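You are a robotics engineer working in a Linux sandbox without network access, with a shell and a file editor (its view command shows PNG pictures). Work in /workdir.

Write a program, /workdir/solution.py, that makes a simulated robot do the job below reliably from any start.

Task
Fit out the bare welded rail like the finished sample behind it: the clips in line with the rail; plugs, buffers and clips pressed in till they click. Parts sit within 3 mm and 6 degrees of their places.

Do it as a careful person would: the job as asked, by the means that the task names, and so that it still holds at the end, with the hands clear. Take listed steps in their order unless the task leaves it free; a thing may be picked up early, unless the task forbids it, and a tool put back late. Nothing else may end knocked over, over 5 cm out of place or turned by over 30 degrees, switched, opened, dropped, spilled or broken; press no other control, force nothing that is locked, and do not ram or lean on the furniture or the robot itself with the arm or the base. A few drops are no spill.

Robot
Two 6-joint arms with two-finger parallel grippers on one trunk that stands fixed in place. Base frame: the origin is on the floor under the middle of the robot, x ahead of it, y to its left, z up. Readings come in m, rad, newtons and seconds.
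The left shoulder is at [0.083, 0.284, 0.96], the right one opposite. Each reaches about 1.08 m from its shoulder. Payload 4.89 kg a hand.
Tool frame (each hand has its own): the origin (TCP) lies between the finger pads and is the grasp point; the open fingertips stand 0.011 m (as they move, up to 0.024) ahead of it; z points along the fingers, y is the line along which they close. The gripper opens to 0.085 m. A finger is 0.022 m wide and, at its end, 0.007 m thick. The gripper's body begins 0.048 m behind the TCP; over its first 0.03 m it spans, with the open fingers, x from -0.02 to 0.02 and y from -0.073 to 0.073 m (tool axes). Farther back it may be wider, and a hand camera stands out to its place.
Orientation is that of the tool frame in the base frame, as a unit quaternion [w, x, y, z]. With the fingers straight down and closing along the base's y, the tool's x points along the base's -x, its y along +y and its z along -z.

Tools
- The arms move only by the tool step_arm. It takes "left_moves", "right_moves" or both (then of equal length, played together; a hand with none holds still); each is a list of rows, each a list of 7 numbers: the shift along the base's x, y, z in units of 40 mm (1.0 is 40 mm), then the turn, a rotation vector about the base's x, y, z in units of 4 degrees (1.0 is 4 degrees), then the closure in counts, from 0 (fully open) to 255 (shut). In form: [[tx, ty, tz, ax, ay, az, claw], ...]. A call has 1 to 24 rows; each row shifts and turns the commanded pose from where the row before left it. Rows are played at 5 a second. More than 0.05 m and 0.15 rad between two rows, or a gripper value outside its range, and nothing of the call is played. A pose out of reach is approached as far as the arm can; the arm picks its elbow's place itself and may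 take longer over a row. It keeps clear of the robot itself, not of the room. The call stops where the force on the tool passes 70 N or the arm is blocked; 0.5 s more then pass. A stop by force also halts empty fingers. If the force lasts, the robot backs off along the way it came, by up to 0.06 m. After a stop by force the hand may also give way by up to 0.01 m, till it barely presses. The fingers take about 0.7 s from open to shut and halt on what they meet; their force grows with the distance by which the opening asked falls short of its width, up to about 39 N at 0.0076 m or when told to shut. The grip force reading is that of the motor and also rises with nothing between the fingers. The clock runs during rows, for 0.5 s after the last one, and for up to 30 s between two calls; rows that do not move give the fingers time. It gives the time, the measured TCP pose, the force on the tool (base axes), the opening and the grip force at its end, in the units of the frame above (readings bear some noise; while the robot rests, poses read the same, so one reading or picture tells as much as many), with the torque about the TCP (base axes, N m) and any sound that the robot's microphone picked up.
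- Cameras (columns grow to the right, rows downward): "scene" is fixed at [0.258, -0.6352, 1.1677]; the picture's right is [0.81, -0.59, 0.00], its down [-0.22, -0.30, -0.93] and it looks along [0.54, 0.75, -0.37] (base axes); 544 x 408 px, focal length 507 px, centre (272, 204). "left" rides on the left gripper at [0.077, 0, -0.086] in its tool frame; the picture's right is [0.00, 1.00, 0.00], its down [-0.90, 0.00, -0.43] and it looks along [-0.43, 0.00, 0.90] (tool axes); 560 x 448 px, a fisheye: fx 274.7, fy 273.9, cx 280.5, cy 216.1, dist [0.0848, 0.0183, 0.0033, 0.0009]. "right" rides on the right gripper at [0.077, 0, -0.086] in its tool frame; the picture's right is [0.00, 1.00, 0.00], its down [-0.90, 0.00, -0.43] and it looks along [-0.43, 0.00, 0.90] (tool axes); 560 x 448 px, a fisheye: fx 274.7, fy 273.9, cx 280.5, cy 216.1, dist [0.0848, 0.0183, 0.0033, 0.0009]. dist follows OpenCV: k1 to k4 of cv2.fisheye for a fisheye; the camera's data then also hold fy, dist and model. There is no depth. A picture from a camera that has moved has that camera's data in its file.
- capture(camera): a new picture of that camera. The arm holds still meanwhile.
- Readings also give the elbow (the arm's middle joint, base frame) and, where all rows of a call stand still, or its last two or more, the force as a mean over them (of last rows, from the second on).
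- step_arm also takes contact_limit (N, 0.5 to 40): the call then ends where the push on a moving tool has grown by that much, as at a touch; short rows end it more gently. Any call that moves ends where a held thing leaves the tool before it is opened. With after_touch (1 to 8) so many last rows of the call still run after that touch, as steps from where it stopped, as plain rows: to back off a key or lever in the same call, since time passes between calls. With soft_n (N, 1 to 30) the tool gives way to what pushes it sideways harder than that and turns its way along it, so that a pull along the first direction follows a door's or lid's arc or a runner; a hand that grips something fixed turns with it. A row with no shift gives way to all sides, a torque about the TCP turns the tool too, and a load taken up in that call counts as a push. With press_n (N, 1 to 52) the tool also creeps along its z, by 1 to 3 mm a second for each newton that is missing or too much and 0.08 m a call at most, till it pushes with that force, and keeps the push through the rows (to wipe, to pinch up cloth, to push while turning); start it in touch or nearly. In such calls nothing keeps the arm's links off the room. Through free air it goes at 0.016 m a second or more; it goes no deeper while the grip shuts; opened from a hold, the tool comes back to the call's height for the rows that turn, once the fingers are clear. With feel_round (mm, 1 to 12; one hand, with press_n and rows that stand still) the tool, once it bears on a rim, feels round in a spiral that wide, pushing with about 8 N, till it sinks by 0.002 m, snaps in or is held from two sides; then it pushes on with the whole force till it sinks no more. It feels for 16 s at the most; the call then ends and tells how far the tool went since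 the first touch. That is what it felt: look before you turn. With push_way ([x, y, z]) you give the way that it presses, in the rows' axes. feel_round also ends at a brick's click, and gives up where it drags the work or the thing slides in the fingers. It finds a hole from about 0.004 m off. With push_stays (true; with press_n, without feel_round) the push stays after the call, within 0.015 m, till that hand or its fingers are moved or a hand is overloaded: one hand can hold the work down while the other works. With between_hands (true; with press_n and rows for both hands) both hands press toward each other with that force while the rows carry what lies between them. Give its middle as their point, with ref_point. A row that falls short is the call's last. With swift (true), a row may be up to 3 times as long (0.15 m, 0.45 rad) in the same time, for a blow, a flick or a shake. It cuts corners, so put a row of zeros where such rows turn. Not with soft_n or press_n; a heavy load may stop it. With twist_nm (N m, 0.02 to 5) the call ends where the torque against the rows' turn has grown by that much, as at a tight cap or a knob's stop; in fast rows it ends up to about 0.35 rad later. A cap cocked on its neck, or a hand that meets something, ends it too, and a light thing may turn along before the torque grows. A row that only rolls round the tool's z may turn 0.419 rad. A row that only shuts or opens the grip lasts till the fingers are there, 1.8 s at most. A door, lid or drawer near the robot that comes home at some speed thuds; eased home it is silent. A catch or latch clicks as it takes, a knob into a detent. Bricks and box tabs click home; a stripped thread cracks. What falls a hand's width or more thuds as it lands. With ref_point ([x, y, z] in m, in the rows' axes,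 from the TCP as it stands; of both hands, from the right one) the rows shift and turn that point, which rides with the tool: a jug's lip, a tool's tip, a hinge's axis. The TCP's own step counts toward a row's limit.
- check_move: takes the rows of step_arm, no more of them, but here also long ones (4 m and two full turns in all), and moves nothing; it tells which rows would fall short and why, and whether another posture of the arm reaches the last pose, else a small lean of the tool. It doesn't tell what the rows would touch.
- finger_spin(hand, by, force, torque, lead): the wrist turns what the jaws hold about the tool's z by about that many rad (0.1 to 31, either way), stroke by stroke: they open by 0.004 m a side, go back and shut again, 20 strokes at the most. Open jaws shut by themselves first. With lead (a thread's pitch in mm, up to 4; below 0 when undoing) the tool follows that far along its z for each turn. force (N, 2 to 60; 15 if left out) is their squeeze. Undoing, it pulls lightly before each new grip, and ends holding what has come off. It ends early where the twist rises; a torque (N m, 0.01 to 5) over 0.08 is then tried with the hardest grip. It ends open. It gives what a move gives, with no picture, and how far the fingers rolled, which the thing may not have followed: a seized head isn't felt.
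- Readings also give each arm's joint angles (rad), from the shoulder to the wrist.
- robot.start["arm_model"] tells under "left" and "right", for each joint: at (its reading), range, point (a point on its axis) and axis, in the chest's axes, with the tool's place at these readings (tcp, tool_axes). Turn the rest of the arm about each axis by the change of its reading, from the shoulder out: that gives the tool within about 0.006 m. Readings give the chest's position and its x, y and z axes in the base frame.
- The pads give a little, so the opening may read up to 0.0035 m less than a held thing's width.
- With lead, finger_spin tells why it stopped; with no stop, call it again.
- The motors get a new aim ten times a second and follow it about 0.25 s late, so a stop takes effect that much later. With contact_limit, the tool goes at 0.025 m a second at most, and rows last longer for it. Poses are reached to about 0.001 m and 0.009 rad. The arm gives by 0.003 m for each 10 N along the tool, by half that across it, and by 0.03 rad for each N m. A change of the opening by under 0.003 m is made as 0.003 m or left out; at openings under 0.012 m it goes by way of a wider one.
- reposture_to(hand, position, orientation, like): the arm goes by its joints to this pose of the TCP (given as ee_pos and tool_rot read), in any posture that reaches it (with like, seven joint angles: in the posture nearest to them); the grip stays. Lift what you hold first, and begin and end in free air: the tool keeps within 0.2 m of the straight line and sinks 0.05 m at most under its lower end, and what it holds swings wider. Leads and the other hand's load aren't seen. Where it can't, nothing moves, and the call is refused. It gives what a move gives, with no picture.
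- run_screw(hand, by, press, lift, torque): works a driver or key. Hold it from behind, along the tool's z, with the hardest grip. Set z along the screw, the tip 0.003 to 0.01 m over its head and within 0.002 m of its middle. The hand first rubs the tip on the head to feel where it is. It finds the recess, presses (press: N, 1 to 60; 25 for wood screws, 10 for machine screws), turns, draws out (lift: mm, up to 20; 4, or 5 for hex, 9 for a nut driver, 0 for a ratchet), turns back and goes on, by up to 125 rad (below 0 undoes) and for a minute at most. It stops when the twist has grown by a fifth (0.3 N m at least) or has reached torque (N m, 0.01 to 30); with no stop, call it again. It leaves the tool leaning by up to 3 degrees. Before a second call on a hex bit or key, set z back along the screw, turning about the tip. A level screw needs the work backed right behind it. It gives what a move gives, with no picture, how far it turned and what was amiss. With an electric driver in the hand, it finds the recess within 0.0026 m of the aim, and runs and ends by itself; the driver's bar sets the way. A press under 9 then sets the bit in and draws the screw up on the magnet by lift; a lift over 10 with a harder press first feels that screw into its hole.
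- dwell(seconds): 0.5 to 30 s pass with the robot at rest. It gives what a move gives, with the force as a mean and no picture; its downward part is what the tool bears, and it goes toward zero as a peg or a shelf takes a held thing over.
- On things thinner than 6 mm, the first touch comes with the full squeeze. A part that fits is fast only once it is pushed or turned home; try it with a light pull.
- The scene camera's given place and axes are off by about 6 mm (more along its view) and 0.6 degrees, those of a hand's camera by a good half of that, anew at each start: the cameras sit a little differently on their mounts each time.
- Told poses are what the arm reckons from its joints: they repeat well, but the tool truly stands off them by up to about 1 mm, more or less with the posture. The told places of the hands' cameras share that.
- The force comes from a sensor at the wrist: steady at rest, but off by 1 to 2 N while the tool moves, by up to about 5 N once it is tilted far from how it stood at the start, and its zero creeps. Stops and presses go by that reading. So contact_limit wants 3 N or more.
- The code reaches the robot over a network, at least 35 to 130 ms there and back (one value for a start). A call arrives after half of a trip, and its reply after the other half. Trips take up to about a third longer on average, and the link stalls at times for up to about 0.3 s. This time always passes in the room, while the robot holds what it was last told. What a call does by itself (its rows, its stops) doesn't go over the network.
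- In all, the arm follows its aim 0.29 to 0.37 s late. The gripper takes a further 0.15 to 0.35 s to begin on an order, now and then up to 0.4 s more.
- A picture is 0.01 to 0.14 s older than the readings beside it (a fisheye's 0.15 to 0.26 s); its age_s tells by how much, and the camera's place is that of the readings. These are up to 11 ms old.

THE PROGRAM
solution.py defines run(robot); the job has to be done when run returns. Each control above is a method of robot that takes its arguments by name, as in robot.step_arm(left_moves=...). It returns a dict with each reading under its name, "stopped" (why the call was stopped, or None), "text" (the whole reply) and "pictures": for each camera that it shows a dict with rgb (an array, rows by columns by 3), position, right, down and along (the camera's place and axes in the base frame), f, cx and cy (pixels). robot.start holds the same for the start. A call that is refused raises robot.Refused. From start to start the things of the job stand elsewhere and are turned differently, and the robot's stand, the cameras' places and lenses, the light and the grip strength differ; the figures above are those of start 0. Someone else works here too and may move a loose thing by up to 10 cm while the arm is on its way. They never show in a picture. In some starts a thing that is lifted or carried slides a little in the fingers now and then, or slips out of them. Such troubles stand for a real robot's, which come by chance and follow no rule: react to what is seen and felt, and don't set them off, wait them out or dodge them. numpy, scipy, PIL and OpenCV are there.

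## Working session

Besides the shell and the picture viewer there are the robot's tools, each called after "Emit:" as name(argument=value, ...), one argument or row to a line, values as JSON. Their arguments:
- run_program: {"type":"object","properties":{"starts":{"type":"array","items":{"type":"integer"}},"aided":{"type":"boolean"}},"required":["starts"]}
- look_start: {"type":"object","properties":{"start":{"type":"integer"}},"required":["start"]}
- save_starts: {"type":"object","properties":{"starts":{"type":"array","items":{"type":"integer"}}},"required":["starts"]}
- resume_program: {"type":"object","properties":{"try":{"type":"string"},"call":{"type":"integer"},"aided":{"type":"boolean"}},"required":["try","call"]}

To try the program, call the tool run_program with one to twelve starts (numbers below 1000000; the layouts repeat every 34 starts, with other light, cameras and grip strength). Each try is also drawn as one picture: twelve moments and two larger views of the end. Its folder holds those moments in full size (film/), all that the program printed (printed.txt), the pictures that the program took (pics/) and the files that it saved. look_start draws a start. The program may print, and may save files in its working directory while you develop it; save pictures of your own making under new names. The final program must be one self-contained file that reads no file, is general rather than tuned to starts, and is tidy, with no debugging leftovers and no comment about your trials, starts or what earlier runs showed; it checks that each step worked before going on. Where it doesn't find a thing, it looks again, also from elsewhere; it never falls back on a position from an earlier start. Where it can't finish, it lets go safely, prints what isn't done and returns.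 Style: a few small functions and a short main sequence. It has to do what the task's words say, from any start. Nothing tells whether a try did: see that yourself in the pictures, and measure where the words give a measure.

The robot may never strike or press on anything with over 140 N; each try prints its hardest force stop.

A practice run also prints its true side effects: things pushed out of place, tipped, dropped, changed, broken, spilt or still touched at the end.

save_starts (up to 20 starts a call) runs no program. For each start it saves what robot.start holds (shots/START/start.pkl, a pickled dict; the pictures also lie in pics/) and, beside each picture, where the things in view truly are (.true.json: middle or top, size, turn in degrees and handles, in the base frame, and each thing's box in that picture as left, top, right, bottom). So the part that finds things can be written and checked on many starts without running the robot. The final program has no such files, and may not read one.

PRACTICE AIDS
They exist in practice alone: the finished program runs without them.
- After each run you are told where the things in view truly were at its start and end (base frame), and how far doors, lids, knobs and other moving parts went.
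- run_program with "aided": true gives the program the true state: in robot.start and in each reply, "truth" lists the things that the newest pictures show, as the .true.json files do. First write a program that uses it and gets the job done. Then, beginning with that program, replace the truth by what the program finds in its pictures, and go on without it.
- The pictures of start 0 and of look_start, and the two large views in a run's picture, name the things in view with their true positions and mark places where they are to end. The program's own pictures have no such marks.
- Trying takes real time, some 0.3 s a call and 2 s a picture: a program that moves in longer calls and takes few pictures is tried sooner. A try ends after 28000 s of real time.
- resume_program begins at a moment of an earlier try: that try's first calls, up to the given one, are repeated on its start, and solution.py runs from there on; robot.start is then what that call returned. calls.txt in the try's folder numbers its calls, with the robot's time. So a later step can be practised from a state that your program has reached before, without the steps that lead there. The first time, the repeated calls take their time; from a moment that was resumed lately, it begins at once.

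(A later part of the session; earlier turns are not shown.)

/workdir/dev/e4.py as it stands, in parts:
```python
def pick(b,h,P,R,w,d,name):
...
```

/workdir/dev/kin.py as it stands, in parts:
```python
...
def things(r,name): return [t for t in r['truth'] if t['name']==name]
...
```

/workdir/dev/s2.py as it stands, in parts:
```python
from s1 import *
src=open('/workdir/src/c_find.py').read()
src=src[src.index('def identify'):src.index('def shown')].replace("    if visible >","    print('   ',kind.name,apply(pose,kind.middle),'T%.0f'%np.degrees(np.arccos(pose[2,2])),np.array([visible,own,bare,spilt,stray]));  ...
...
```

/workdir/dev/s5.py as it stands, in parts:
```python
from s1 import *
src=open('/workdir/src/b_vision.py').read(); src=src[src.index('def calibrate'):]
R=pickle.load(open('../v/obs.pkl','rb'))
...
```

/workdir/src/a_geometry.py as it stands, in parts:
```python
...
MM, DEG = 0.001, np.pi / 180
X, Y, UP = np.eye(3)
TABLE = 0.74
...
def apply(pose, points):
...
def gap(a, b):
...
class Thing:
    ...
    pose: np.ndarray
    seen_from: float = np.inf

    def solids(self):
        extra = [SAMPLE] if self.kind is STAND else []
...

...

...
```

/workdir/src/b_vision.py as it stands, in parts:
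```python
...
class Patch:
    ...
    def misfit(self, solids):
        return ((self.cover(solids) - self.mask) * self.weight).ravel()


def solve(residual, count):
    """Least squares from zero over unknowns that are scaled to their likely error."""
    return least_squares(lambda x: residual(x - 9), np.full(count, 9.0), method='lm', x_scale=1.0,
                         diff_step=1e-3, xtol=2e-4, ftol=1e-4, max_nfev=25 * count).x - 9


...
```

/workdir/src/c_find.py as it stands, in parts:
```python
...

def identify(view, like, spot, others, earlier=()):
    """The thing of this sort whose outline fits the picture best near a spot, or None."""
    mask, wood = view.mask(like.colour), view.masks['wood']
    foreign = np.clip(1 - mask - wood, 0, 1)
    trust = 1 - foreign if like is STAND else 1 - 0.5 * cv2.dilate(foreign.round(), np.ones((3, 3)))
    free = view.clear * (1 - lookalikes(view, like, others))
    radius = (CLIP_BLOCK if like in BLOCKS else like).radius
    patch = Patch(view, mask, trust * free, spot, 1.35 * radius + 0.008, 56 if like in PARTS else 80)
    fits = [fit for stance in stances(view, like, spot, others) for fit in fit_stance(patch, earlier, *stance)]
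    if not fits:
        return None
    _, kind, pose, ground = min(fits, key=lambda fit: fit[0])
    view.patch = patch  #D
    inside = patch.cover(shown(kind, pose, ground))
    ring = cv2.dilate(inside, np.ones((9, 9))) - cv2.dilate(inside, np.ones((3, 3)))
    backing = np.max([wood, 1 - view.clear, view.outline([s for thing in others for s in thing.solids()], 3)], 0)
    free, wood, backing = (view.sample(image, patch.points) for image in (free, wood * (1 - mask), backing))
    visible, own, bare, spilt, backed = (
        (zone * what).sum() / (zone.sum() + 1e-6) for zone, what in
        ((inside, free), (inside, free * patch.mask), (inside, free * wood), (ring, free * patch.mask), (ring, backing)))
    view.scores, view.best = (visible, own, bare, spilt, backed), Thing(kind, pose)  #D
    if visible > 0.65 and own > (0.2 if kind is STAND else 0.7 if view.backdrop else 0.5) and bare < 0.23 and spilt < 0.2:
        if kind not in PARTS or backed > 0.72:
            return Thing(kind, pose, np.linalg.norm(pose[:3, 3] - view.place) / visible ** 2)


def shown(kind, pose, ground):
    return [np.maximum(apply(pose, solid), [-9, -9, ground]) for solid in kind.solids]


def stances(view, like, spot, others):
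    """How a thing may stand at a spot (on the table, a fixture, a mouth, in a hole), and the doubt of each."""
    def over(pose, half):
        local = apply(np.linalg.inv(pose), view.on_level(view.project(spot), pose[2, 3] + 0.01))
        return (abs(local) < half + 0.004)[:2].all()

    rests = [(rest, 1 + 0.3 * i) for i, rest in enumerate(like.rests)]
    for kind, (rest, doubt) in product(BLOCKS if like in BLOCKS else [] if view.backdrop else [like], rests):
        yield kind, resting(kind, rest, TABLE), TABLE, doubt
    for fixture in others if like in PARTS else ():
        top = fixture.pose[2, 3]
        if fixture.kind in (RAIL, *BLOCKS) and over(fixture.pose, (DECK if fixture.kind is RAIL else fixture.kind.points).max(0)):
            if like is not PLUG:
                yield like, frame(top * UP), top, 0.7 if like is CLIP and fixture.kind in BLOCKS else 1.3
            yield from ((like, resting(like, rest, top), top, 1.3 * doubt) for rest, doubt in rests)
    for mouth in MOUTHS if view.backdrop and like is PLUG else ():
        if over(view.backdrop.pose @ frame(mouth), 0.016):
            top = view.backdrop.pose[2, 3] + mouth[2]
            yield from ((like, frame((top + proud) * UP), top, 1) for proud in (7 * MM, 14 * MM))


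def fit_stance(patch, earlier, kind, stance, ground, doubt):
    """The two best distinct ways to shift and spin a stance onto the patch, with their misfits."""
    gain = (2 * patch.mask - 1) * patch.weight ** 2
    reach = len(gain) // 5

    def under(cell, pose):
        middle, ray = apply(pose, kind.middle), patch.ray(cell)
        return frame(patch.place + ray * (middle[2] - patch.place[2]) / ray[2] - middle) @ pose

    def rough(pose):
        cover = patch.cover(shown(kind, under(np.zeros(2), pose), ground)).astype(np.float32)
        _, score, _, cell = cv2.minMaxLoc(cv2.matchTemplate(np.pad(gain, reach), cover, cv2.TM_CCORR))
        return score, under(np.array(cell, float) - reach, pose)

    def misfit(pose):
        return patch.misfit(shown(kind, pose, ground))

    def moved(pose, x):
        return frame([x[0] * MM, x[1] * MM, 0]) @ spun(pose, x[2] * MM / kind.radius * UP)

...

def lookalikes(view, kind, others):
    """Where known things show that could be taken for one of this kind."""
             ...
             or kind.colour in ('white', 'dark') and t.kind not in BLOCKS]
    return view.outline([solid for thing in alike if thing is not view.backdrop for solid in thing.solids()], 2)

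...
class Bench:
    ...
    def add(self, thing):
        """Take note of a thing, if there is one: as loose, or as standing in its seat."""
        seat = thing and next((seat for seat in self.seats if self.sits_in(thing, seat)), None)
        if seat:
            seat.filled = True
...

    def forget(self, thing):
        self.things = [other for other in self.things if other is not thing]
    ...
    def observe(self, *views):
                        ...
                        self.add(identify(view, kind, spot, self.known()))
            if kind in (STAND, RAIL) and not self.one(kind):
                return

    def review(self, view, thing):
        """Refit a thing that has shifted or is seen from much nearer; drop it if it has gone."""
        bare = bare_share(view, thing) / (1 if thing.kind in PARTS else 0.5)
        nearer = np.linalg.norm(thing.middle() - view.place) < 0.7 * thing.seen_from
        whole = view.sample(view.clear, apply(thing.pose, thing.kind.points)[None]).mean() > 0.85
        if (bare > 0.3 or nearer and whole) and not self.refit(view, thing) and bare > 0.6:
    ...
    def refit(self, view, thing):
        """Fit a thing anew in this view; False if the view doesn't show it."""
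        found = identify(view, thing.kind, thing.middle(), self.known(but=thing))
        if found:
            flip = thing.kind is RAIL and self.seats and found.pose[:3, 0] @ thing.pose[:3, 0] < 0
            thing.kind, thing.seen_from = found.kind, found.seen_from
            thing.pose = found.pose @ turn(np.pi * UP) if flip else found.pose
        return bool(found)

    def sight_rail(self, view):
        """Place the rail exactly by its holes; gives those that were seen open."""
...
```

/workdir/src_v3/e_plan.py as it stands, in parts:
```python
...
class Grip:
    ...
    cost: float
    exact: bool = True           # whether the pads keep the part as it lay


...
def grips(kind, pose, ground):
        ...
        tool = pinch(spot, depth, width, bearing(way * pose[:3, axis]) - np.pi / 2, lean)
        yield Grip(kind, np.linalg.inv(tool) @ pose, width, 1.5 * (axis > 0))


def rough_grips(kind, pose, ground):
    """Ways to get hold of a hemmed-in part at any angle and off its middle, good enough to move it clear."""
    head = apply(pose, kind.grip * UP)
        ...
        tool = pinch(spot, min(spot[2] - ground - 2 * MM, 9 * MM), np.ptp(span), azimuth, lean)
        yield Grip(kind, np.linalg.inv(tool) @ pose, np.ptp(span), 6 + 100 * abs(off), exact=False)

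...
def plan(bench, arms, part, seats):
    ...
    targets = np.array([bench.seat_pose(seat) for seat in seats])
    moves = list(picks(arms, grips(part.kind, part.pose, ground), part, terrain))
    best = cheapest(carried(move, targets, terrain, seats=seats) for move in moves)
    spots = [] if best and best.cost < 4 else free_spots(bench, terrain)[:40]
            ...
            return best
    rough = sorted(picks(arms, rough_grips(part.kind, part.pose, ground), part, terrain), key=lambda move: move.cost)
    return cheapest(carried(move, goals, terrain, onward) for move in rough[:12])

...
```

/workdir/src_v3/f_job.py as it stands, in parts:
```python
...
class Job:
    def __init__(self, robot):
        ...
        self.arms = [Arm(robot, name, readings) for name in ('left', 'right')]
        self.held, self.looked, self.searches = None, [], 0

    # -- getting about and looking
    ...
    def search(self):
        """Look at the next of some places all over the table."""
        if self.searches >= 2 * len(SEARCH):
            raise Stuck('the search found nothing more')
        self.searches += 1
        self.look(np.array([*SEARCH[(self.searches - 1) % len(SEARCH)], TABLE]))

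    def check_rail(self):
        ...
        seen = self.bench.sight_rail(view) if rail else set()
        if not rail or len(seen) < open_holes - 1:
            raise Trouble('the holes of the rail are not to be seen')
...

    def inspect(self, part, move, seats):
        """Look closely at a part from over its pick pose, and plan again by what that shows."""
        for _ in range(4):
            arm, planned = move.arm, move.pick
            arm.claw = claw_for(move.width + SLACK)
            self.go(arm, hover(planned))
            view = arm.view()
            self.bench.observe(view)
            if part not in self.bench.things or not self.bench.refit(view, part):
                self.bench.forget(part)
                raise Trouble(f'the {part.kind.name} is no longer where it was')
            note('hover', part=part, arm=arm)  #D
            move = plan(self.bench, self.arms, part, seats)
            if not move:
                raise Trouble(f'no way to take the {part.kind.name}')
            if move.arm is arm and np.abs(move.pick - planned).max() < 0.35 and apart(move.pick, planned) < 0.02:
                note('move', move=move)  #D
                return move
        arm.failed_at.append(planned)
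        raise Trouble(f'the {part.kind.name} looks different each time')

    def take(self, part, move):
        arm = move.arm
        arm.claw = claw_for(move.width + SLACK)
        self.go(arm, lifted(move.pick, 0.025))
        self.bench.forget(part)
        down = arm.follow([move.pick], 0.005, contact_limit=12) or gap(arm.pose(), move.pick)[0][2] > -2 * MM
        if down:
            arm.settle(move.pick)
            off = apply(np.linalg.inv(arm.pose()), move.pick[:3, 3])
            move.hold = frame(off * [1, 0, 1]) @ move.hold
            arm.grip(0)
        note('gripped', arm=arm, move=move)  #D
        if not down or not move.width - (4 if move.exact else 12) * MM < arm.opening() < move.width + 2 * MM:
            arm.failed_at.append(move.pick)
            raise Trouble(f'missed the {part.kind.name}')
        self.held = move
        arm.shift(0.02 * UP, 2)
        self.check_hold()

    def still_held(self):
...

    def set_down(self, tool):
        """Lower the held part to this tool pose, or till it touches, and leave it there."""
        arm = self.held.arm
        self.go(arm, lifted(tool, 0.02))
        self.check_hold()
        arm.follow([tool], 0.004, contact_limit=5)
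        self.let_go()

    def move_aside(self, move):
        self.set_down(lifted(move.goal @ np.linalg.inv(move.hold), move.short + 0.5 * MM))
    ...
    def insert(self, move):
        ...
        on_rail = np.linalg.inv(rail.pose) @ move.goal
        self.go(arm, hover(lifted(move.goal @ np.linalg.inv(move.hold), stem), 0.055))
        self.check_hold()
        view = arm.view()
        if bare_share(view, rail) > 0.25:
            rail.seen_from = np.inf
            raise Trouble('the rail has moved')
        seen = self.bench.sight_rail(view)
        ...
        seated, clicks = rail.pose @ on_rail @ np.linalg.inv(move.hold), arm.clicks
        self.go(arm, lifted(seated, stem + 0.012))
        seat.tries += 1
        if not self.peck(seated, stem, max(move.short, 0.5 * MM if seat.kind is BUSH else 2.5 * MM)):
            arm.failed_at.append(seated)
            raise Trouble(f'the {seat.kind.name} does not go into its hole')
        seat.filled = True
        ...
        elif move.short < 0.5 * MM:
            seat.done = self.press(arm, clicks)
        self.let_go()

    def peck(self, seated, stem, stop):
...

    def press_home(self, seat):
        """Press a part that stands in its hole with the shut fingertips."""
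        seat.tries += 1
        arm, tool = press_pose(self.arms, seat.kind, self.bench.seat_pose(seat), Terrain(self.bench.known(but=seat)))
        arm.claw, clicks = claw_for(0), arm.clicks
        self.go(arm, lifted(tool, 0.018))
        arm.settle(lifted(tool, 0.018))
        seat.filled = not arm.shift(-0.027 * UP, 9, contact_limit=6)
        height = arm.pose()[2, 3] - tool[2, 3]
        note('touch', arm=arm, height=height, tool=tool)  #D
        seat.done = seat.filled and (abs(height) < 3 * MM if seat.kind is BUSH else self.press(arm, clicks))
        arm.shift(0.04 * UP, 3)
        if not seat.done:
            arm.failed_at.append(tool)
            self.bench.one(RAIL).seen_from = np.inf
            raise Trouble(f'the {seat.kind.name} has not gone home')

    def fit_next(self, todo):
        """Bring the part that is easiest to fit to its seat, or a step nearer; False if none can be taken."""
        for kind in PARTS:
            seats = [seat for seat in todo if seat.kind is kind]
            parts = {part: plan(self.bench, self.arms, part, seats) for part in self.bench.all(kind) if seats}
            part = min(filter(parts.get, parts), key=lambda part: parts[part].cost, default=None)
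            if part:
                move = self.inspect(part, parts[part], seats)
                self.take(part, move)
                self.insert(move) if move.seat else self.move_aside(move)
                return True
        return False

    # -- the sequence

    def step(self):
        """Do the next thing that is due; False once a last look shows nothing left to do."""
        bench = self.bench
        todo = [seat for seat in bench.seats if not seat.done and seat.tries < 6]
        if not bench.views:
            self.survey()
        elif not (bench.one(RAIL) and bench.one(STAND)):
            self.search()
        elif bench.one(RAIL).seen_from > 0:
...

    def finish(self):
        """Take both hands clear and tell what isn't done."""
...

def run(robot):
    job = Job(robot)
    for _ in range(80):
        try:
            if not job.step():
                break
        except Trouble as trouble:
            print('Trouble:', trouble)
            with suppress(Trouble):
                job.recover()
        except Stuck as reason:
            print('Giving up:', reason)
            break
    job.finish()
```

```bash
cd /workdir; python3 - <<'EOF'
def edit(p,*pairs):
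    s=open(p).read()
    for a,b in pairs:
        assert s.count(a)==1,(p,s.count(a),a)
        s=s.replace(a,b)
    open(p,'w').write(s)
def between(p,a,b,new):
    s=open(p).read(); i=s.index(a); j=s.index(b,i) if b else len(s); open(p,'w').write(s[:i]+new+s[j:])

edit('src/a_geometry.py',("    seen_from: float = np.inf\n","    seen_from: float = np.inf\n    patches: tuple = ()           # the cut-outs of the last pictures that it was fitted to\n"))

edit('src/b_vision.py',('''        return ((self.cover(solids) - self.mask) * self.weight).ravel()
''','''        return ((self.cover(solids) - self.mask) * self.weight).ravel()

    def slide(self, solids, reach):
        """The least squared misfit of an outline shifted by up to so many cells, and that shift."""
        gain = np.pad((2 * self.mask - 1) * self.weight ** 2, reach)
        _, best, _, cell = cv2.minMaxLoc(cv2.matchTemplate(gain, self.cover(solids).astype(np.float32), cv2.TM_CCORR))
        return ((self.mask * self.weight) ** 2).sum() - best, np.array(cell, float) - reach
'''))

between('src/c_find.py','def identify(','def shown(','''def identify(view, like, spot, others, earlier=()):
    """The thing of this sort whose outline best fits the picture near a spot, and earlier patches; or None."""
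    mask, wood = view.mask(like.colour), view.masks['wood']
    foreign = np.clip(1 - mask - wood, 0, 1)
    trust = 1 - foreign if like is STAND else 1 - 0.5 * cv2.dilate(foreign.round(), np.ones((3, 3)))
    free = view.clear * (1 - lookalikes(view, like, others))
    radius = (CLIP_BLOCK if like in BLOCKS else like).radius
    patch = Patch(view, mask, trust * free, spot, 1.35 * radius + 0.008, 56 if like in PARTS else 80)
    fits = [(doubt * (cost + sum(old.slide(shown(kind, pose, ground), 3)[0] for old in earlier)), kind, pose, ground)
            for kind, stance, ground, doubt in stances(view, like, spot, others)
            for cost, pose in fit_stance(patch, kind, stance, ground)]
    if not fits:
        return None
    _, kind, pose, ground = min(fits, key=lambda fit: fit[0])
    inside = patch.cover(shown(kind, pose, ground))
    ring = cv2.dilate(inside, np.ones((9, 9))) - cv2.dilate(inside, np.ones((3, 3)))
    backing = np.max([wood, 1 - view.clear, view.outline([s for thing in others for s in thing.solids()], 3)], 0)
    free, wood, backing = (view.sample(image, patch.points) for image in (free, wood * (1 - mask), backing))
    visible, own, bare = (share(inside, free * what) for what in (1, patch.mask, wood))
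    view.scores, view.best = (visible, own, bare, share(ring, free * patch.mask), share(ring, backing)), Thing(kind, pose)  #D
    if visible > 0.65 and own > (0.2 if kind is STAND else 0.7 if view.backdrop else 0.5) and bare < 0.23:
        if share(ring, free * patch.mask) < 0.2 and (kind not in PARTS or share(ring, backing) > 0.72):
            distance = np.linalg.norm(pose[:3, 3] - view.place) / visible ** 2
            return Thing(kind, pose, distance, (*earlier[-1:], patch) if kind in PARTS else ())


def share(zone, what):
    return (zone * what).sum() / (zone.sum() + 1e-6)


''')
between('src/c_find.py','def stances(','def lookalikes(','''def stances(view, like, spot, others):
    """How a thing may stand at a spot (on the table, a fixture or a mouth, in a hole), and the doubt of each."""
    def over(pose, half):
        local = apply(np.linalg.inv(pose), view.on_level(view.project(spot), pose[2, 3] + 0.01))
        return (abs(local) < half + 0.004)[:2].all()

    rests = [(rest, 1 + 0.3 * i) for i, rest in enumerate(like.rests)]
    for kind, (rest, doubt) in product(BLOCKS if like in BLOCKS else [] if view.backdrop else [like], rests):
        yield kind, resting(kind, rest, TABLE), TABLE, doubt
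    for fixture in others if like in PARTS else ():
        top, half = fixture.pose[2, 3], DECK.max(0) if fixture.kind is RAIL else fixture.kind.high
        if fixture.kind in (RAIL, *BLOCKS) and over(fixture.pose, half):
            if like is not PLUG:
                yield like, frame(top * UP), top, 0.7 if like is CLIP and not view.backdrop else 1.3
            yield from ((like, resting(like, rest, top), top, 1.3 * doubt) for rest, doubt in rests)
    for mouth in MOUTHS if view.backdrop and like is PLUG else ():
        if over(view.backdrop.pose @ frame(mouth), 0.016):
            top = view.backdrop.pose[2, 3] + mouth[2]
            yield from ((like, frame((top + proud) * UP), top, 1) for proud in (7 * MM, 14 * MM))


def fit_stance(patch, kind, stance, ground):
    """The two best distinct ways to shift and spin a stance onto the patch, with their squared misfits."""
    def under(cell, pose):
        middle, ray = apply(pose, kind.middle), patch.ray(cell)
        return frame(patch.place + ray * (middle[2] - patch.place[2]) / ray[2] - middle) @ pose

    def rough(pose):
        cost, cell = patch.slide(shown(kind, under(np.zeros(2), pose), ground), len(patch.mask) // 5)
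        return cost, under(cell, pose)

    def misfit(pose):
        return patch.misfit(shown(kind, pose, ground))

    def moved(pose, x):
        return frame([x[0] * MM, x[1] * MM, 0]) @ spun(pose, x[2] * MM / kind.radius * UP)

    span = 360 if abs(stance[2, 2]) < 0.9 else 360 // kind.symmetry if kind.symmetry else 1
    guesses = [pose for _, pose in sorted((rough(spun(stance, yaw * DEG * UP)) for yaw in range(0, span, 15)),
                                          key=lambda guess: guess[0])]
    others = [pose for pose in guesses if np.linalg.norm(gap(guesses[0], pose)[1]) > 50 * DEG]
    for guess in guesses[:1] + others[:1]:
        pose = moved(guess, solve(lambda x: np.append(misfit(moved(guess, x)), 0.02 * x), 3))
        yield (misfit(pose) ** 2).sum(), pose


''')
edit('src/c_find.py',
('''    return view.outline([solid for thing in alike if thing is not view.backdrop for solid in thing.solids()], 2)''',
 '''    return view.outline([solid for thing in alike if thing is not view.backdrop for solid in thing.solids()], 2)'''),
('''        seat = thing and next((seat for seat in self.seats if self.sits_in(thing, seat)), None)
''','''        seat = thing and next((seat for seat in self.seats if self.sits_in(thing, seat) and seat.tries < 4), None)
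'''),
('''    def forget(self, thing):''','''    def on_rail(self, thing):
        local = apply(np.linalg.inv(self.one(RAIL).pose), thing.middle()) if self.seats else np.ones(3)
        return thing.kind in PARTS and (abs(local - 0.03 * UP) < [0.2, 0.036, 0.05]).all()

    def missing(self):
        """The kinds of part of which fewer are known than the rail takes."""
        return [kind for kind in PARTS
                if len(self.all(kind)) < sum(seat.kind is kind and not seat.filled for seat in self.seats)]

    def forget(self, thing):'''),
('''            if kind in (STAND, RAIL) and not self.one(kind):
                return
''','''            if kind in (STAND, RAIL) and not self.one(kind):
                return
        for kind in (PLUG, CLIP):
            if kind in self.missing():
                view = against_rail(views[-1], self.one(RAIL), self.known())
                for spot in blobs(view, kind, self.known()):
                    self.add(identify(view, kind, spot, self.known()))
'''),
('''        found = identify(view, thing.kind, thing.middle(), self.known(but=thing))
        if found:
            flip = thing.kind is RAIL and self.seats and found.pose[:3, 0] @ thing.pose[:3, 0] < 0
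            thing.kind, thing.seen_from = found.kind, found.seen_from
''','''        if any(patch.place is view.place for patch in thing.patches):
            return True
        others, earlier = self.known(but=thing), thing.patches if bare_share(view, thing) < 0.3 else ()
        if thing.kind in (PLUG, CLIP) and self.on_rail(thing):
            view = against_rail(view, self.one(RAIL), others)
        found = identify(view, thing.kind, thing.middle(), others, earlier)
        if found:
            flip = thing.kind is RAIL and self.seats and found.pose[:3, 0] @ thing.pose[:3, 0] < 0
            thing.kind, thing.seen_from, thing.patches = found.kind, found.seen_from, found.patches
'''),
('''    def sight_rail(self, view):''','''    def confirm(self, view, part):
        """Whether a close view bears a part out; one fitted from near need only show no bare table."""
        return part in self.things and (self.refit(view, part) or part.seen_from < 0.35 and not self.on_rail(part)
                                        and bare_share(view, part) < 0.15)

    def sight_rail(self, view):'''))

edit('src/e_plan.py',
("    exact: bool = True           # whether the pads keep the part as it lay\n","    least: float                 # the narrowest opening that counts as holding it\n"),
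("width, 1.5 * (axis > 0))","width, 1.5 * (axis > 0), width - 3 * MM)"),
('''def rough_grips(kind, pose, ground):
    """Ways to get hold of a hemmed-in part at any angle and off its middle, good enough to move it clear."""''',
'''def rough_grips(kind, pose, ground, doubt):
    """Ways to get hold of a part at any angle and off its middle, good enough to move it clear."""'''),
("np.ptp(span), 6 + 100 * abs(off), exact=False)","np.ptp(span) + doubt, 3 + 100 * (np.ptp(span) + abs(off)), 7 * MM)"),
('''    moves = list(picks(arms, grips(part.kind, part.pose, ground), part, terrain))
''','''    doubt = 16 * MM * bench.on_rail(part)
    moves = [] if doubt else list(picks(arms, grips(part.kind, part.pose, ground), part, terrain))
'''),
('''    rough = sorted(picks(arms, rough_grips(part.kind, part.pose, ground), part, terrain), key=lambda move: move.cost)
    return cheapest(carried(move, goals, terrain, onward) for move in rough[:12])''',
'''    rough = picks(arms, rough_grips(part.kind, part.pose, ground, doubt), part, terrain)
    return cheapest(carried(move, goals, terrain, onward) for move in sorted(rough, key=lambda move: move.cost)[:12])'''))

edit('src/f_job.py',
("[:17]","[:27]"),
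("        self.held, self.looked, self.searches = None, [], 0\n","        self.held, self.aims, self.looked, self.searches = None, [], [], 0\n"),
('''        """Look at the next of some places all over the table."""
        if self.searches >= 2 * len(SEARCH):
            raise Stuck('the search found nothing more')
        self.searches += 1
        self.look(np.array([*SEARCH[(self.searches - 1) % len(SEARCH)], TABLE]))
''','''        """Look at the next of some places on the rail and all over the table."""
        if self.searches >= 2 * len(SEARCH):
            raise Stuck('the search found nothing more')
        places = list(apply(self.bench.one(RAIL).pose, np.array([*MOUTHS, 0 * UP]))) if self.bench.seats else []
        places += [np.array([x, y, TABLE]) for x, y in SEARCH]
        self.searches += 1
        self.look(places[(self.searches - 1) % len(places)])
'''))
between('src/f_job.py','    def inspect(','    def set_down(','''    def inspect(self, part, move, seats):
        """Look closely at a part from over its pick pose, and plan again by what that shows."""
        for _ in range(3):
            arm, planned = move.arm, move.pick
            self.aims, arm.claw = [(arm, planned)], claw_for(move.width + SLACK)
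            self.go(arm, hover(planned))
            view = arm.view()
            self.bench.observe(view)
            if not self.bench.confirm(view, part):
                self.bench.forget(part)
                raise Trouble(f'the {part.kind.name} is no longer where it was')
            note('hover', part=part, arm=arm)  #D
            move = plan(self.bench, self.arms, part, seats)
            if not move:
                raise Trouble(f'no way to take the {part.kind.name}')
            if move.arm is arm and np.abs(move.pick - planned).max() < 0.35 and apart(move.pick, planned) < 0.02:
                break
        note('move', move=move)  #D
        return move

    def grasp(self, move):
        arm = move.arm
        self.aims, arm.claw = [(arm, move.pick)], claw_for(move.width + SLACK)
        self.go(arm, lifted(move.pick, 0.025))
        down = arm.follow([move.pick], 0.005, contact_limit=12) or gap(arm.pose(), move.pick)[0][2] > -2 * MM
        if down:
            arm.settle(move.pick)
            off = apply(np.linalg.inv(arm.pose()), move.pick[:3, 3])
            move.hold = frame(off * [1, 0, 1]) @ move.hold
            arm.grip(0)
        note('gripped', arm=arm, move=move)  #D
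        if not down or not move.least < arm.opening() < move.width + 2 * MM:
            raise Trouble(f'missed the {move.kind.name}')

    def take(self, part, move):
        try:
            self.grasp(move)
        finally:
            self.bench.forget(part)
        self.held = move
        move.arm.shift(0.02 * UP, 2)
        self.check_hold()

    def still_held(self):
        return self.held and self.held.arm.opening() > self.held.least - 2 * MM

    def check_hold(self):
        if not self.still_held():
            raise Trouble(f'the {self.held.kind.name} has slipped out of the fingers')

    def let_go(self, move):
        self.held = None
        move.arm.grip(move.width + SLACK)
        move.arm.shift((0, 0, 0), 2)
        move.arm.shift(0.04 * UP, 3)

''')
edit('src/f_job.py',
('''        arm = self.held.arm
        self.go(arm, lifted(tool, 0.02))
        self.check_hold()
        arm.follow([tool], 0.004, contact_limit=5)
        self.let_go()
''','''        arm = self.held.arm
        self.aims.append((arm, tool))
        self.go(arm, lifted(tool, 0.02))
        self.check_hold()
        arm.follow([tool], 0.004, contact_limit=5)
        self.let_go(self.held)
'''),
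('''        self.go(arm, hover(lifted(move.goal @ np.linalg.inv(move.hold), stem), 0.055))
''','''        self.aims.append((arm, move.goal @ np.linalg.inv(move.hold)))
        self.go(arm, hover(lifted(move.goal @ np.linalg.inv(move.hold), stem), 0.055))
'''),
('''        if bare_share(view, rail) > 0.25:
            rail.seen_from = np.inf
            raise''','''        if bare_share(view, rail) > 0.25:
            raise'''),
('''        self.go(arm, lifted(seated, stem + 0.012))
        seat.tries += 1
        if not self.peck(seated, stem, max(move.short, 0.5 * MM if seat.kind is BUSH else 2.5 * MM)):
            arm.failed_at.append(seated)
            raise''','''        self.go(arm, lifted(seated, stem + 0.035))
        seat.tries += 1
        if not arm.follow([lifted(seated, stem + 6 * MM)], 0.005, contact_limit=8):
            raise Trouble(f'the {seat.kind.name} was stopped on the way down')
        if not self.peck(seated, stem, max(move.short, 0.5 * MM if seat.kind is BUSH else 2.5 * MM)):
            raise'''),
('''            seat.done = self.press(arm, clicks)
        self.let_go()
''','''            seat.done = self.press(arm, clicks)
        self.let_go(move)
'''))
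between('src/f_job.py','    def press_home(','    def finish(','''    def press_home(self, seat):
        """Press a part that stands loose in its hole; if that fails, it has to be found anew."""
        seat.tries += 1
        pose, terrain = self.bench.seat_pose(seat), Terrain(self.bench.known(but=seat))
        clip = Thing(CLIP, lifted(pose, 2 * MM))
        move = seat.kind is CLIP and seat.tries < 4 and cheapest(
            picks(self.arms, grips(CLIP, clip.pose, TABLE), clip, terrain))
        try:
            seat.done = self.press_held(move) if move else self.press_top(seat.kind, pose, terrain)
        finally:
            seat.filled = seat.done
        if not seat.done:
            raise Trouble(f'the {seat.kind.name} has not gone home')

    def press_held(self, move):
        """Press a clip held by its ends, which keeps it in line with the rail."""
        clicks = move.arm.clicks
        self.grasp(move)
        home = self.press(move.arm, clicks)
        self.let_go(move)
        return home

    def press_top(self, kind, pose, terrain):
        """Press with the shut fingertips. A bush has no click: it is home if it is felt at the right height."""
        arm, tool = press_pose(self.arms, kind, pose, terrain)
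        self.aims, arm.claw, clicks = [(arm, tool)], claw_for(0), arm.clicks
        self.go(arm, lifted(tool, 0.018))
        arm.settle(lifted(tool, 0.018))
        touched = not arm.shift(-0.027 * UP, 9, contact_limit=6)
        note('touch', arm=arm, height=arm.pose()[2, 3] - tool[2, 3], tool=tool)  #D
        home = touched and (abs(arm.pose()[2, 3] - tool[2, 3]) < 3 * MM if kind is BUSH else self.press(arm, clicks))
        arm.shift(0.04 * UP, 3)
        return home

    def fit_next(self, todo):
        """Bring a part to its seat or a step nearer, strays on the rail first; False if none can be taken."""
        for parts in (list(filter(self.bench.on_rail, self.bench.things)), *map(self.bench.all, PARTS)):
            seats = {part: [seat for seat in todo if seat.kind is part.kind] for part in parts}
            moves = {part: plan(self.bench, self.arms, part, seats[part]) for part in parts if seats[part]}
            part = min(filter(moves.get, moves), key=lambda part: moves[part].cost, default=None)
            if part:
                move = self.inspect(part, moves[part], seats[part])
                self.take(part, move)
                self.insert(move) if move.seat else self.move_aside(move)
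                return True
        return False

    # -- the sequence

    def todo(self):
        return [seat for seat in self.bench.seats if not seat.done and seat.tries < 8]

    def step(self):
        """Do the next thing that is due; False once a last look shows nothing left to do."""
        bench, todo, self.aims = self.bench, self.todo(), []
        if not bench.views:
            self.survey()
        elif not (bench.one(RAIL) and bench.one(STAND)):
            self.search()
        elif bench.one(RAIL).seen_from > 0:
            self.check_rail()
        elif not bench.seats:
            self.read_seats()
        elif not todo:
            self.check_rail()
            return bool(self.todo())
        elif any(seat.filled for seat in todo):
            self.press_home(next(seat for seat in todo if seat.filled))
        elif bench.missing() and self.searches < 4 or not self.fit_next(todo):
            self.search()
        return True

    def recover(self):
        """After trouble: shun the poses tried, put back what is held, draw clear and look at the place."""
        for arm, pose in self.aims if self.still_held() or not self.held else ():
            arm.failed_at.append(pose)
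        with suppress(Trouble):
            if self.still_held():
                self.held.arm.shift(0.02 * UP, 2)
                self.set_down(lifted(self.held.pick, MM))
        self.held, self.searches = None, 0
        for arm in self.arms:
            if arm.pose()[2, 3] < 0.95:
                arm.grip(min(OPEN, arm.opening() + SLACK))
                arm.shift(0.05 * UP, 3)
                self.look(arm.pose()[:3, 3] * [1, 1, 0] + TABLE * UP)
        for rail in self.bench.all(RAIL):
            rail.seen_from = np.inf

''')
between('src/f_job.py','def run(robot):',None,'''def run(robot):
    job = Job(robot)
    for _ in range(TROUBLES):
        try:
            while job.step():
                pass
            break
        except Trouble as trouble:
            print('Trouble:', trouble)
            with suppress(Trouble):
                job.recover()
        except Stuck as reason:
            print('Giving up:', reason)
            break
    job.finish()
''')
EOF
grep -n "SEARCH =" src/f_job.py
```

```text
7:SEARCH = [(0.95, 0.2), (0.95, -0.2), (0.75, 0), (0.75, 0.35), (0.75, -0.35), (1.05, 0), (1.0, 0.4), (1.0, -0.4)]
```

```bash
cd /workdir; cat > dev/ed.py <<'EOF'
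def edit(p,*pairs):
    p='/workdir/src/'+p; s=open(p).read()
    for a,b in pairs:
        assert s.count(a)==1,(p,s.count(a),a)
        s=s.replace(a,b)
    open(p,'w').write(s)
def between(p,a,b,new):
    p='/workdir/src/'+p; s=open(p).read(); i=s.index(a); j=s.index(b,i) if b else len(s); open(p,'w').write(s[:i]+new+s[j:])
EOF
cd dev; python3 - <<'EOF'
from ed import *
between('f_job.py','def run(robot):',None,'''def run(robot):
    job = Job(robot)
    for _ in range(120):
        try:
            if not job.step():
                break
        except Trouble as trouble:
            print('Trouble:', trouble)
            with suppress(Trouble):
                job.recover()
        except Stuck as reason:
            print('Giving up:', reason)
            break
    job.finish()
''')
edit('f_job.py',
("        self.held, self.aims, self.looked, self.searches = None, [], [], 0\n","        self.held, self.aims, self.looked = None, [], []\n        self.searches = self.troubles = 0\n"),
('''        if self.searches >= 2 * len(SEARCH):
            raise Stuck('the search found nothing more')
''',''),
('''        self.searches += 1
        self.look(places''','''        if self.searches >= 2 * len(places):
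            raise Stuck('the search found nothing more')
        self.searches += 1
        self.look(places'''),
("len(seen) < open_holes - 1:","len(seen) < open_holes - (3 if self.bench.seats else 1):"),
('''        if not bench.views:
            self.survey()''','''        if self.troubles > 20:
            raise Stuck('too much has gone wrong')
        if not bench.views:
            self.survey()'''),
('''        self.held, self.searches = None, 0
''','''        self.held, self.searches, self.troubles = None, 0, self.troubles + 1
        for rail in self.bench.all(RAIL):
            rail.seen_from = np.inf
'''),
('''TABLE * UP)
        for rail in self.bench.all(RAIL):
            rail.seen_from = np.inf
''','''TABLE * UP)
'''))
edit('c_find.py',
('''        seat = thing and next((seat for seat in self.seats if self.sits_in(thing, seat) and seat.tries < 4), None)
        if seat:
            seat.filled = True
        elif thing:
            self.things.append(thing)
''','''        if not thing or self.on_rail(thing) and thing.kind not in self.missing():
            return
        seat = next((seat for seat in self.seats if self.sits_in(thing, seat) and seat.tries < 4), None)
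        if seat:
            seat.filled = True
        else:
            self.things.append(thing)
'''))
EOF
sed -n '/def recover/,/def finish/p' ../src/f_job.py; cat s1.py; cat t8.py | head -40
```

```text
    def recover(self):
        """After trouble: shun the poses tried, put back what is held, draw clear and look at the place."""
        for arm, pose in self.aims if self.still_held() or not self.held else ():
            arm.failed_at.append(pose)
        with suppress(Trouble):
            if self.still_held():
                self.held.arm.shift(0.02 * UP, 2)
                self.set_down(lifted(self.held.pick, MM))
        self.held, self.searches, self.troubles = None, 0, self.troubles + 1
        for rail in self.bench.all(RAIL):
            rail.seen_from = np.inf
        for arm in self.arms:
            if arm.pose()[2, 3] < 0.95:
                arm.grip(min(OPEN, arm.opening() + SLACK))
                arm.shift(0.05 * UP, 3)
                self.look(arm.pose()[:3, 3] * [1, 1, 0] + TABLE * UP)

    def finish(self):
from lib import *
from multiprocessing import Pool
def slog(s): return pickle.load(open(glob.glob(f'/workdir/runs/0{9 if s<12 else 10 if s<23 else 11:02d}_start{s}/log.pkl')[0],'rb'))
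def truth(L,s):
    T={}
    for l in L:
        for t in l.get('truth') or []: T[(t['name'],tuple(t['centre']))]=t
    return list(T.values())
def mounts(L):
    M={}
    for h in('left','right'):
        P=[l for l in L if l['cam']==h][:3]
        l=dict(P[1]); l['pic']=dict(l['pic'],rgb=np.max([k['pic']['rgb'] for k in P],0)); M[h]=calibrate(viewof(l),.085)
    return M
def survey(s):
    L=slog(s); M=mounts(L); P=[l for l in L if l['cam'] and l['tag']!='start']
    V=[viewof(l,M[l['cam']]) for l in P]
    b=Bench(); b.views=[V[0],V[2],V[1],V[3]]
    b.observe(*b.views)
    for v in V[4:]: b.observe(v)
    b.sight_rail(V[-1])
    return b,V,truth(L,s)
def one(s):
    t=time.time(); b,V,T=survey(s)
    out=[]; used=[]
    for th in b.things:
        k,e=match(th,T)
        if k is None: continue
        d=np.linalg.norm(e)
        per={'plug':90,'bush':1e-9,'buffer':360,'rail':360}.get(th.kind.name,180); dy=(yawof(th)-k['yaw']+per/2)%per-per/2
        if d>15: out.append(f"FALSE {th.kind.name} {th.middle()} T{tilt(th):.0f}"); continue
        used.append(id(k))
        if d>4 or abs(tilt(th)-k['tilt'])>15 or abs(dy)>12 and th.kind is not BUFFER: out.append(f"{th.kind.name} {e} y{dy:.0f} T{tilt(th):.0f}/{k['tilt']}")
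    out+= [f"MISS {k['name']} {k['centre']}" for k in T if id(k) not in used]
    cv2.imwrite(f'../v/s{s}.png',np.vstack([np.hstack([draw(v,b.things,1.5)[:560] for v in vv]) for vv in ((V[0],V[2]),(V[1],V[3]))]))
    pickle.dump([(t.kind.name,t.pose) for t in b.things],open(f'../v/b{s}.pkl','wb'))
    r=b.one(RAIL); k,e=match(r,T)
    return f"{s} n{len(V)} {time.time()-t:.0f}s rail {e} "+'; '.join(out)
if __name__=='__main__':
    S=list(map(int,sys.argv[1:])) or range(34)
    with Pool(2) as p:
        for r in p.imap(one,S): print(r,flush=True)
# offline: dropped parts, planning chain
from t7 import *
def overlap(b,part):
    T=Terrain(b.known(but=part)); pts=apply(part.pose,part.kind.points); pts=np.vstack([pts,(pts+pts.mean(0))/2,pts.mean(0)])
    h=T.height(pts,cv2.erode(T.tight,np.ones((3,3)))); return (pts[:,2]-h).min()<-1e-4
def one(seed):
    g=np.random.default_rng(seed); s=int(g.integers(34)); b,arms=world(s); t=time.time()
    kind=PARTS[seed%4]; part=b.all(kind)[int(g.integers(2))]; seats=[x for x in b.seats if x.kind is kind]
    for k in PARTS[:seed%4]:
        for x in b.seats: x.filled|=x.kind is k
        b.things=[x for x in b.things if x.kind is not k]
    if g.random()<.5:
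        seats.pop(int(g.integers(2))).filled=True; b.things=[x for x in b.things if x.kind is not kind or x is part]
    p0=part.pose[:3,3].copy(); rail=b.one(RAIL)
    for _ in range(500):
        p1=b.seat_pose(seats[0])[:3,3]; p=p0+(p1-p0)*min(1,g.uniform(0,1.3))+g.normal(0,.025,3); ri=int(g.integers(len(kind.rests)))
        loc=apply(np.linalg.inv(rail.pose),p); ground=.78 if abs(loc[0])<.14 and abs(loc[1])<.022 else TABLE
        part.pose=resting(kind,frame(p*[1,1,0])@turn(g.uniform(0,7)*UP)@kind.rests[ri],ground)
        if not overlap(b,part): break
    T=Terrain(b.known(but=part)); out=[]; m0=part.middle(); loc=apply(np.linalg.inv(rail.pose),m0); yaw=np.degrees(bearing(part.pose[:3,0]))
    for _ in range(5):
        move=plan(b,arms,part,seats)
        if not move:
            out.append('NOPLAN'); im=np.full((300,300,3),200,np.uint8)
            for th in sorted(b.known(),key=lambda t:t is part):
                for so in th.solids():
                    cv2.fillConvexPoly(im,cv2.convexHull(((so[:,1::-1]-part.middle()[1::-1])*-1500+150).round().astype(np.int32)),(0,0,255) if th is part else (int(min(255,(so[:,2].max()-.74)*2500)),80,0))
            cv2.putText(im,f'{seed} {kind.name}{ri}',(5,20),0,.6,(0,0,0),1); cv2.imwrite(f'/tmp/np{seed}.png',im); break
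        out.append(f"{move.arm.name[0].upper()}{'' if move.seat else '*' if move.exact else '~'}{lean(move.pick):.0f}>{np.degrees(np.arccos(np.clip(move.goal[2,2],-1,1))):.0f}/{move.cost:.1f}")
        if move.seat: break
        pose=move.goal; tl=np.arccos(np.clip(pose[2,2],-1,1)); r=min(kind.rests,key=lambda r:(abs(np.arccos(r[2,2])-tl+.16*(tl<2)*(tl>1.4))))
        dt=np.arccos(r[2,2])-tl
        if abs(dt)>.05: pose=resting(kind,spun(pose,dt*unit(np.cross(UP,pose[:3,2]))),TABLE)
        part.pose=pose
    else: out.append('LOOP')
    return f"{seed} L{s} {kind.name} rest{ri} at {m0*1000} x{yaw:.0f} rail {loc[:2]*1000} {time.time()-t:.0f}s "+' '.join(out)
if __name__=='__main__':
    np.set_printoptions(precision=0)
    cv2.setNumThreads(1); S=range(*map(int,sys.argv[1].split(':'))) if ':' in sys.argv[1] else map(int,sys.argv[1:])
    with Pool(2) as p:
```

```bash
cd /workdir/dev; export OMP_NUM_THREADS=1 OPENBLAS_NUM_THREADS=1; sed -i "s/'\*' if move.exact else '~'/'*' if move.least>.01 else '~'/" t8.py; time python3 s1.py 2>&1 | cut -c1-200
```

```text
0 n5 20s rail [-0.69 -3.16  0.62] bush [ 1.97 -3.97  0.  ] y0 T0/0; bush [ 2.   -3.67  0.  ] y-0 T0/0; buffer [ 2.83 -3.72  0.  ] y-2 T90/90
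1 n5 21s rail [1.25 0.08 0.14] bush [-2.2  -4.23  0.  ] y0 T0/0; buffer [-0.88 -6.45  0.  ] y4 T90/90
2 n5 18s rail [-0.57  0.71 -0.67] plug [-3.02  3.1   0.25] y1 T0/0
3 n5 25s rail [-0.7   1.86  0.14] bush [-4.13 -1.98  0.  ] y0 T0/0; bush [-5.69 -1.71  0.  ] y-0 T0/0; buffer [-7.89 -5.29  0.  ] y-5 T90/90; clip [-5.3  -0.77  0.  ] y-2 T0/0; clip [-4.69 -0.46  0.  
4 n5 20s rail [ 0.78 -1.47  0.09] 
5 n5 16s rail [ 0.77 -0.79  0.14] 
6 n5 11s rail [ 0.65  0.26 -0.17] 
7 n5 12s rail [-0.38  0.4   0.26] 
8 n5 14s rail [ 0.56  0.2  -0.11] buffer [-0.02 -0.61  2.56] y11 T120/90
9 n5 15s rail [1.02 1.16 0.84] plug [-1.43 -5.53  0.25] y-1 T0/0; clip [0.99 4.59 0.  ] y-2 T0/0
10 n5 16s rail [-1.35 -1.25 -0.07] 
11 n5 17s rail [-0.31 -0.29  0.08] buffer [-2.95 -1.31  2.56] y-23 T120/90; clip [-1.29  3.86  0.  ] y-2 T0/0
12 n5 18s rail [0.65 0.16 0.68] 
13 n5 19s rail [-0.7   1.03  0.36] bush [-2.61 -3.9   0.  ] y-0 T0/0; buffer [-6.46 -6.92  0.  ] y-4 T90/90; plug [ 3.37 -2.42  0.25] y-0 T0/0
14 n5 18s rail [ 0.4  -0.61 -0.54] buffer [ 3.79 -2.4   2.56] y103 T120/90; clip [2.48 3.25 0.  ] y3 T0/0
15 n5 15s rail [-1.14 -0.15  0.36] 
16 n5 20s rail [ 2.26 -0.65 -0.03] bush block [ 0.53 -4.51  0.  ] y0 T0/0; buffer [-2.85 -4.43  0.  ] y0 T90/90; buffer [-2.92 -3.95  0.  ] y2 T90/90
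17 n5 18s rail [ 0.16  1.06 -0.51] bush [-3.9  -1.29  0.  ] y0 T0/0; bush [-4.51  1.44  0.  ] y-0 T0/0; buffer [-4.07 -0.59  0.  ] y-3 T90/90; buffer [-5.12 -0.11  0.  ] y-2 T90/90; plug [-4.02  1.14 
18 n5 15s rail [-0.2  -1.1   0.18] 
19 n5 18s rail [ 1.26  0.3  -0.29] buffer [-2.08 -3.98  0.  ] y2 T90/90; buffer [-3.19 -4.5   0.  ] y1 T90/90; plug [-1.99 -3.49  0.25] y-1 T0/0; clip [-0.75 -4.47  0.  ] y-2 T0/0
20 n5 17s rail [ 0.37 -0.91 -0.02] buffer [ 0.01 -2.34  2.56] y-22 T120/90
21 n5 18s rail [-1.12 -0.1  -0.57] 
22 n5 16s rail [-0.06 -0.76 -0.29] clip [2.57 3.9  0.  ] y-2 T0/0
23 n5 16s rail [-0.42 -0.14  0.12] 
24 n5 19s rail [ 0.25  0.43 -0.25] buffer [-4.33 -1.73  0.  ] y-65 T90/90; plug [-1.98 -0.07  7.32] y-11 T73/0
25 n5 19s rail [0.98 0.76 0.05] 
26 n5 12s rail [ 0.44 -0.03  0.07] 
27 n5 16s rail [ 0.48 -0.92  0.4 ] 
28 n5 16s rail [-1.7   0.62  0.22] clip block [-4.75  1.92  0.  ] y1 T0/0; buffer [-0.31 -5.08  0.  ] y-1 T90/90
29 n5 20s rail [1.06 0.03 0.22] plug [ 4.08 -1.21  0.25] y-0 T0/0
30 n5 17s rail [ 0.28 -0.09  0.04] 
31 n5 20s rail [-0.01 -0.75  0.03] 
32 n5 12s rail [ 0.49  0.76 -0.81] 
33 n5 14s rail [1.46 0.15 1.21] 
real	4m54.350s
user	9m23.007s
sys	0m2.693s
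```

```bash
cd /workdir/dev; export OMP_NUM_THREADS=1 OPENBLAS_NUM_THREADS=1; sed -e 's/p=p0+(p1-p0)\*min(1,g.uniform(0,1.3))+g.normal(0,.025,3)/p=apply(rail.pose,np.array([g.uniform(-.14,.14),g.uniform(-.02,.02),0]))/' -e 's/^        if not overlap(b,part): break/        if kind is PLUG and seed%8==0: part.pose=b.seat_pose(seats[0])@frame([0,0,.007]); break\n        if not overlap(b,part): break/' t8.py > t9.py; time python3 t9.py 0:48 2>&1 | sed 's/ at \[[^]]*\]//' | cut -c1-120
```

```text
0 L28 plug rest0 x-62 rail [170.   0.] 4s R~24>0/8.7 R24>0/0.3
1 L16 clip rest0 x170 rail [-95.  18.] 6s R~24>90/7.7 L-37>0/1.0
2 L28 buffer rest1 x-70 rail [ 77. -15.] 15s R~24>90/8.7 R-37>0/2.1
3 L27 bush rest0 x105 rail [ 90. -13.] 30s L~24>0/7.2 L37>0/0.5
4 L24 plug rest1 x-10 rail [ 82. -12.] 6s R~24>73/8.7 R-37>0/1.1
5 L22 clip rest3 x154 rail [ 6. -5.] 3s L~24>50/8.2 L24>0/1.9
6 L15 buffer rest1 x17 rail [-18.  -9.] 17s L~0>90/7.7 R-37>0/1.1
7 L32 bush rest1 x-114 rail [-74.  -2.] 10s L~24>82/10.4 L-37>0/1.3
8 L24 plug rest1 x-84 rail [-170.    0.] 5s L~-0>0/8.5 L-0>0/0.1
9 L14 clip rest2 x7 rail [78.  9.] 5s R~24>180/9.6 R*-53>90/3.3 L-37>0/1.0
10 L26 buffer rest1 x-129 rail [90. -8.] 3s L~37>90/10.7 L-37>0/1.1
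11 L4 bush rest1 x-91 rail [-63.  -1.] 13s R~37>0/8.9 L12>0/0.2
12 L20 plug rest1 x92 rail [-87. -10.] 5s R~24>73/8.7 L-24>0/1.0
13 L30 clip rest0 x20 rail [92. -7.] 6s L~37>90/8.2 L-37>0/1.0
14 L5 buffer rest2 x-10 rail [48.  7.] 19s L~24>107/10.4 L-37>0/2.1
15 L31 bush rest1 x59 rail [-32. -25.] 10s R~24>82/10.1 R-37>0/1.2
16 L18 plug rest0 x104 rail [-170.    0.] 5s R~37>0/9.1 R37>0/0.5
17 L25 clip rest2 x155 rail [-37. -11.] 6s L~24>180/9.5 L*-53>90/3.3 R-53>0/1.0
18 L30 buffer rest3 x-134 rail [-63. -18.] 3s L~13>51/7.4 L-24>0/0.7
19 L20 bush rest1 x-72 rail [-59. -30.] 10s R~24>82/9.4 R45>0/1.3
20 L30 plug rest0 x29 rail [ 6. -4.] 4s L~24>0/8.8 L24>0/0.3
21 L10 clip rest1 x33 rail [ 62. -20.] 6s R~24>90/8.9 R-53>0/2.6
22 L26 buffer rest0 x-137 rail [97. 11.] 15s L~37>90/8.9 L-37>0/1.1
23 L1 bush rest1 x-128 rail [-80. -15.] 14s L~37>82/9.6 L-37>0/1.3
24 L13 plug rest1 x-88 rail [-170.    0.] 3s L~37>0/9.5 L45>0/0.7
25 L17 clip rest0 x77 rail [-38. -15.] 3s L~37>90/10.3 L-37>0/1.7
26 L29 buffer rest1 x85 rail [-116.  -16.] 15s NOPLAN
27 L0 bush rest0 x62 rail [18. 16.] 30s L~24>0/7.2 L37>0/0.5
28 L22 plug rest0 x132 rail [ 74. -19.] 4s L~24>0/8.5 L-0>0/0.1
29 L31 clip rest2 x8 rail [ 5. -9.] 5s R~24>180/9.7 R*-53>90/3.4 R-37>0/1.1
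30 L3 buffer rest0 x-20 rail [51.  7.] 24s R~24>90/11.4 R-37>0/2.1
31 L18 bush rest1 x114 rail [-84.  10.] 11s L~22>82/10.4 L-45>0/1.3
32 L29 plug rest1 x-103 rail [-170.    0.] 5s L~24>0/8.5 R-0>0/0.1
33 L29 clip rest2 x75 rail [32. 16.] 19s R~37>90/8.5 R-45>0/1.0
34 L2 buffer rest0 x-44 rail [-70.   4.] 20s L~24>90/7.8 L37>0/1.3
35 L3 bush rest1 x113 rail [-73. -27.] 10s R~37>82/11.3 L-37>0/2.4
36 L13 plug rest0 x-128 rail [105.   0.] 18s R~37>0/11.4 R37>0/0.5
37 L5 clip rest2 x147 rail [22. -8.] 18s R~37>90/8.7 R-53>0/1.0
38 L8 buffer rest3 x-166 rail [92. -1.] 3s L~24>51/7.2 L-24>0/0.4
39 L33 bush rest0 x-71 rail [89. -3.] 29s R~24>0/7.1 R24>0/0.4
40 L19 plug rest1 x-95 rail [-170.    0.] 4s L~24>0/8.8 L24>0/0.3
41 L22 clip rest1 x140 rail [-101.   17.] 5s L~24>90/8.9 L45>0/2.6
42 L3 buffer rest1 x-4 rail [-12.   6.] 16s NOPLAN
43 L17 bush rest1 x124 rail [-51. -10.] 4s L~52>82/16.4 L-37>0/3.5
44 L22 plug rest1 x-113 rail [-96.  -9.] 4s R~24>73/8.9 R-37>0/1.1
45 L31 clip rest2 x-47 rail [74. 12.] 5s L~-0>180/9.4 L*-53>90/3.4 L-37>0/1.1
46 L17 buffer rest2 x-41 rail [107.  -0.] 2s NOPLAN
47 L3 bush rest1 x62 rail [ 97. -31.] 9s R~14>82/12.5 R-37>0/2.4
real	4m17.170s
user	8m10.251s
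sys	0m7.380s
```

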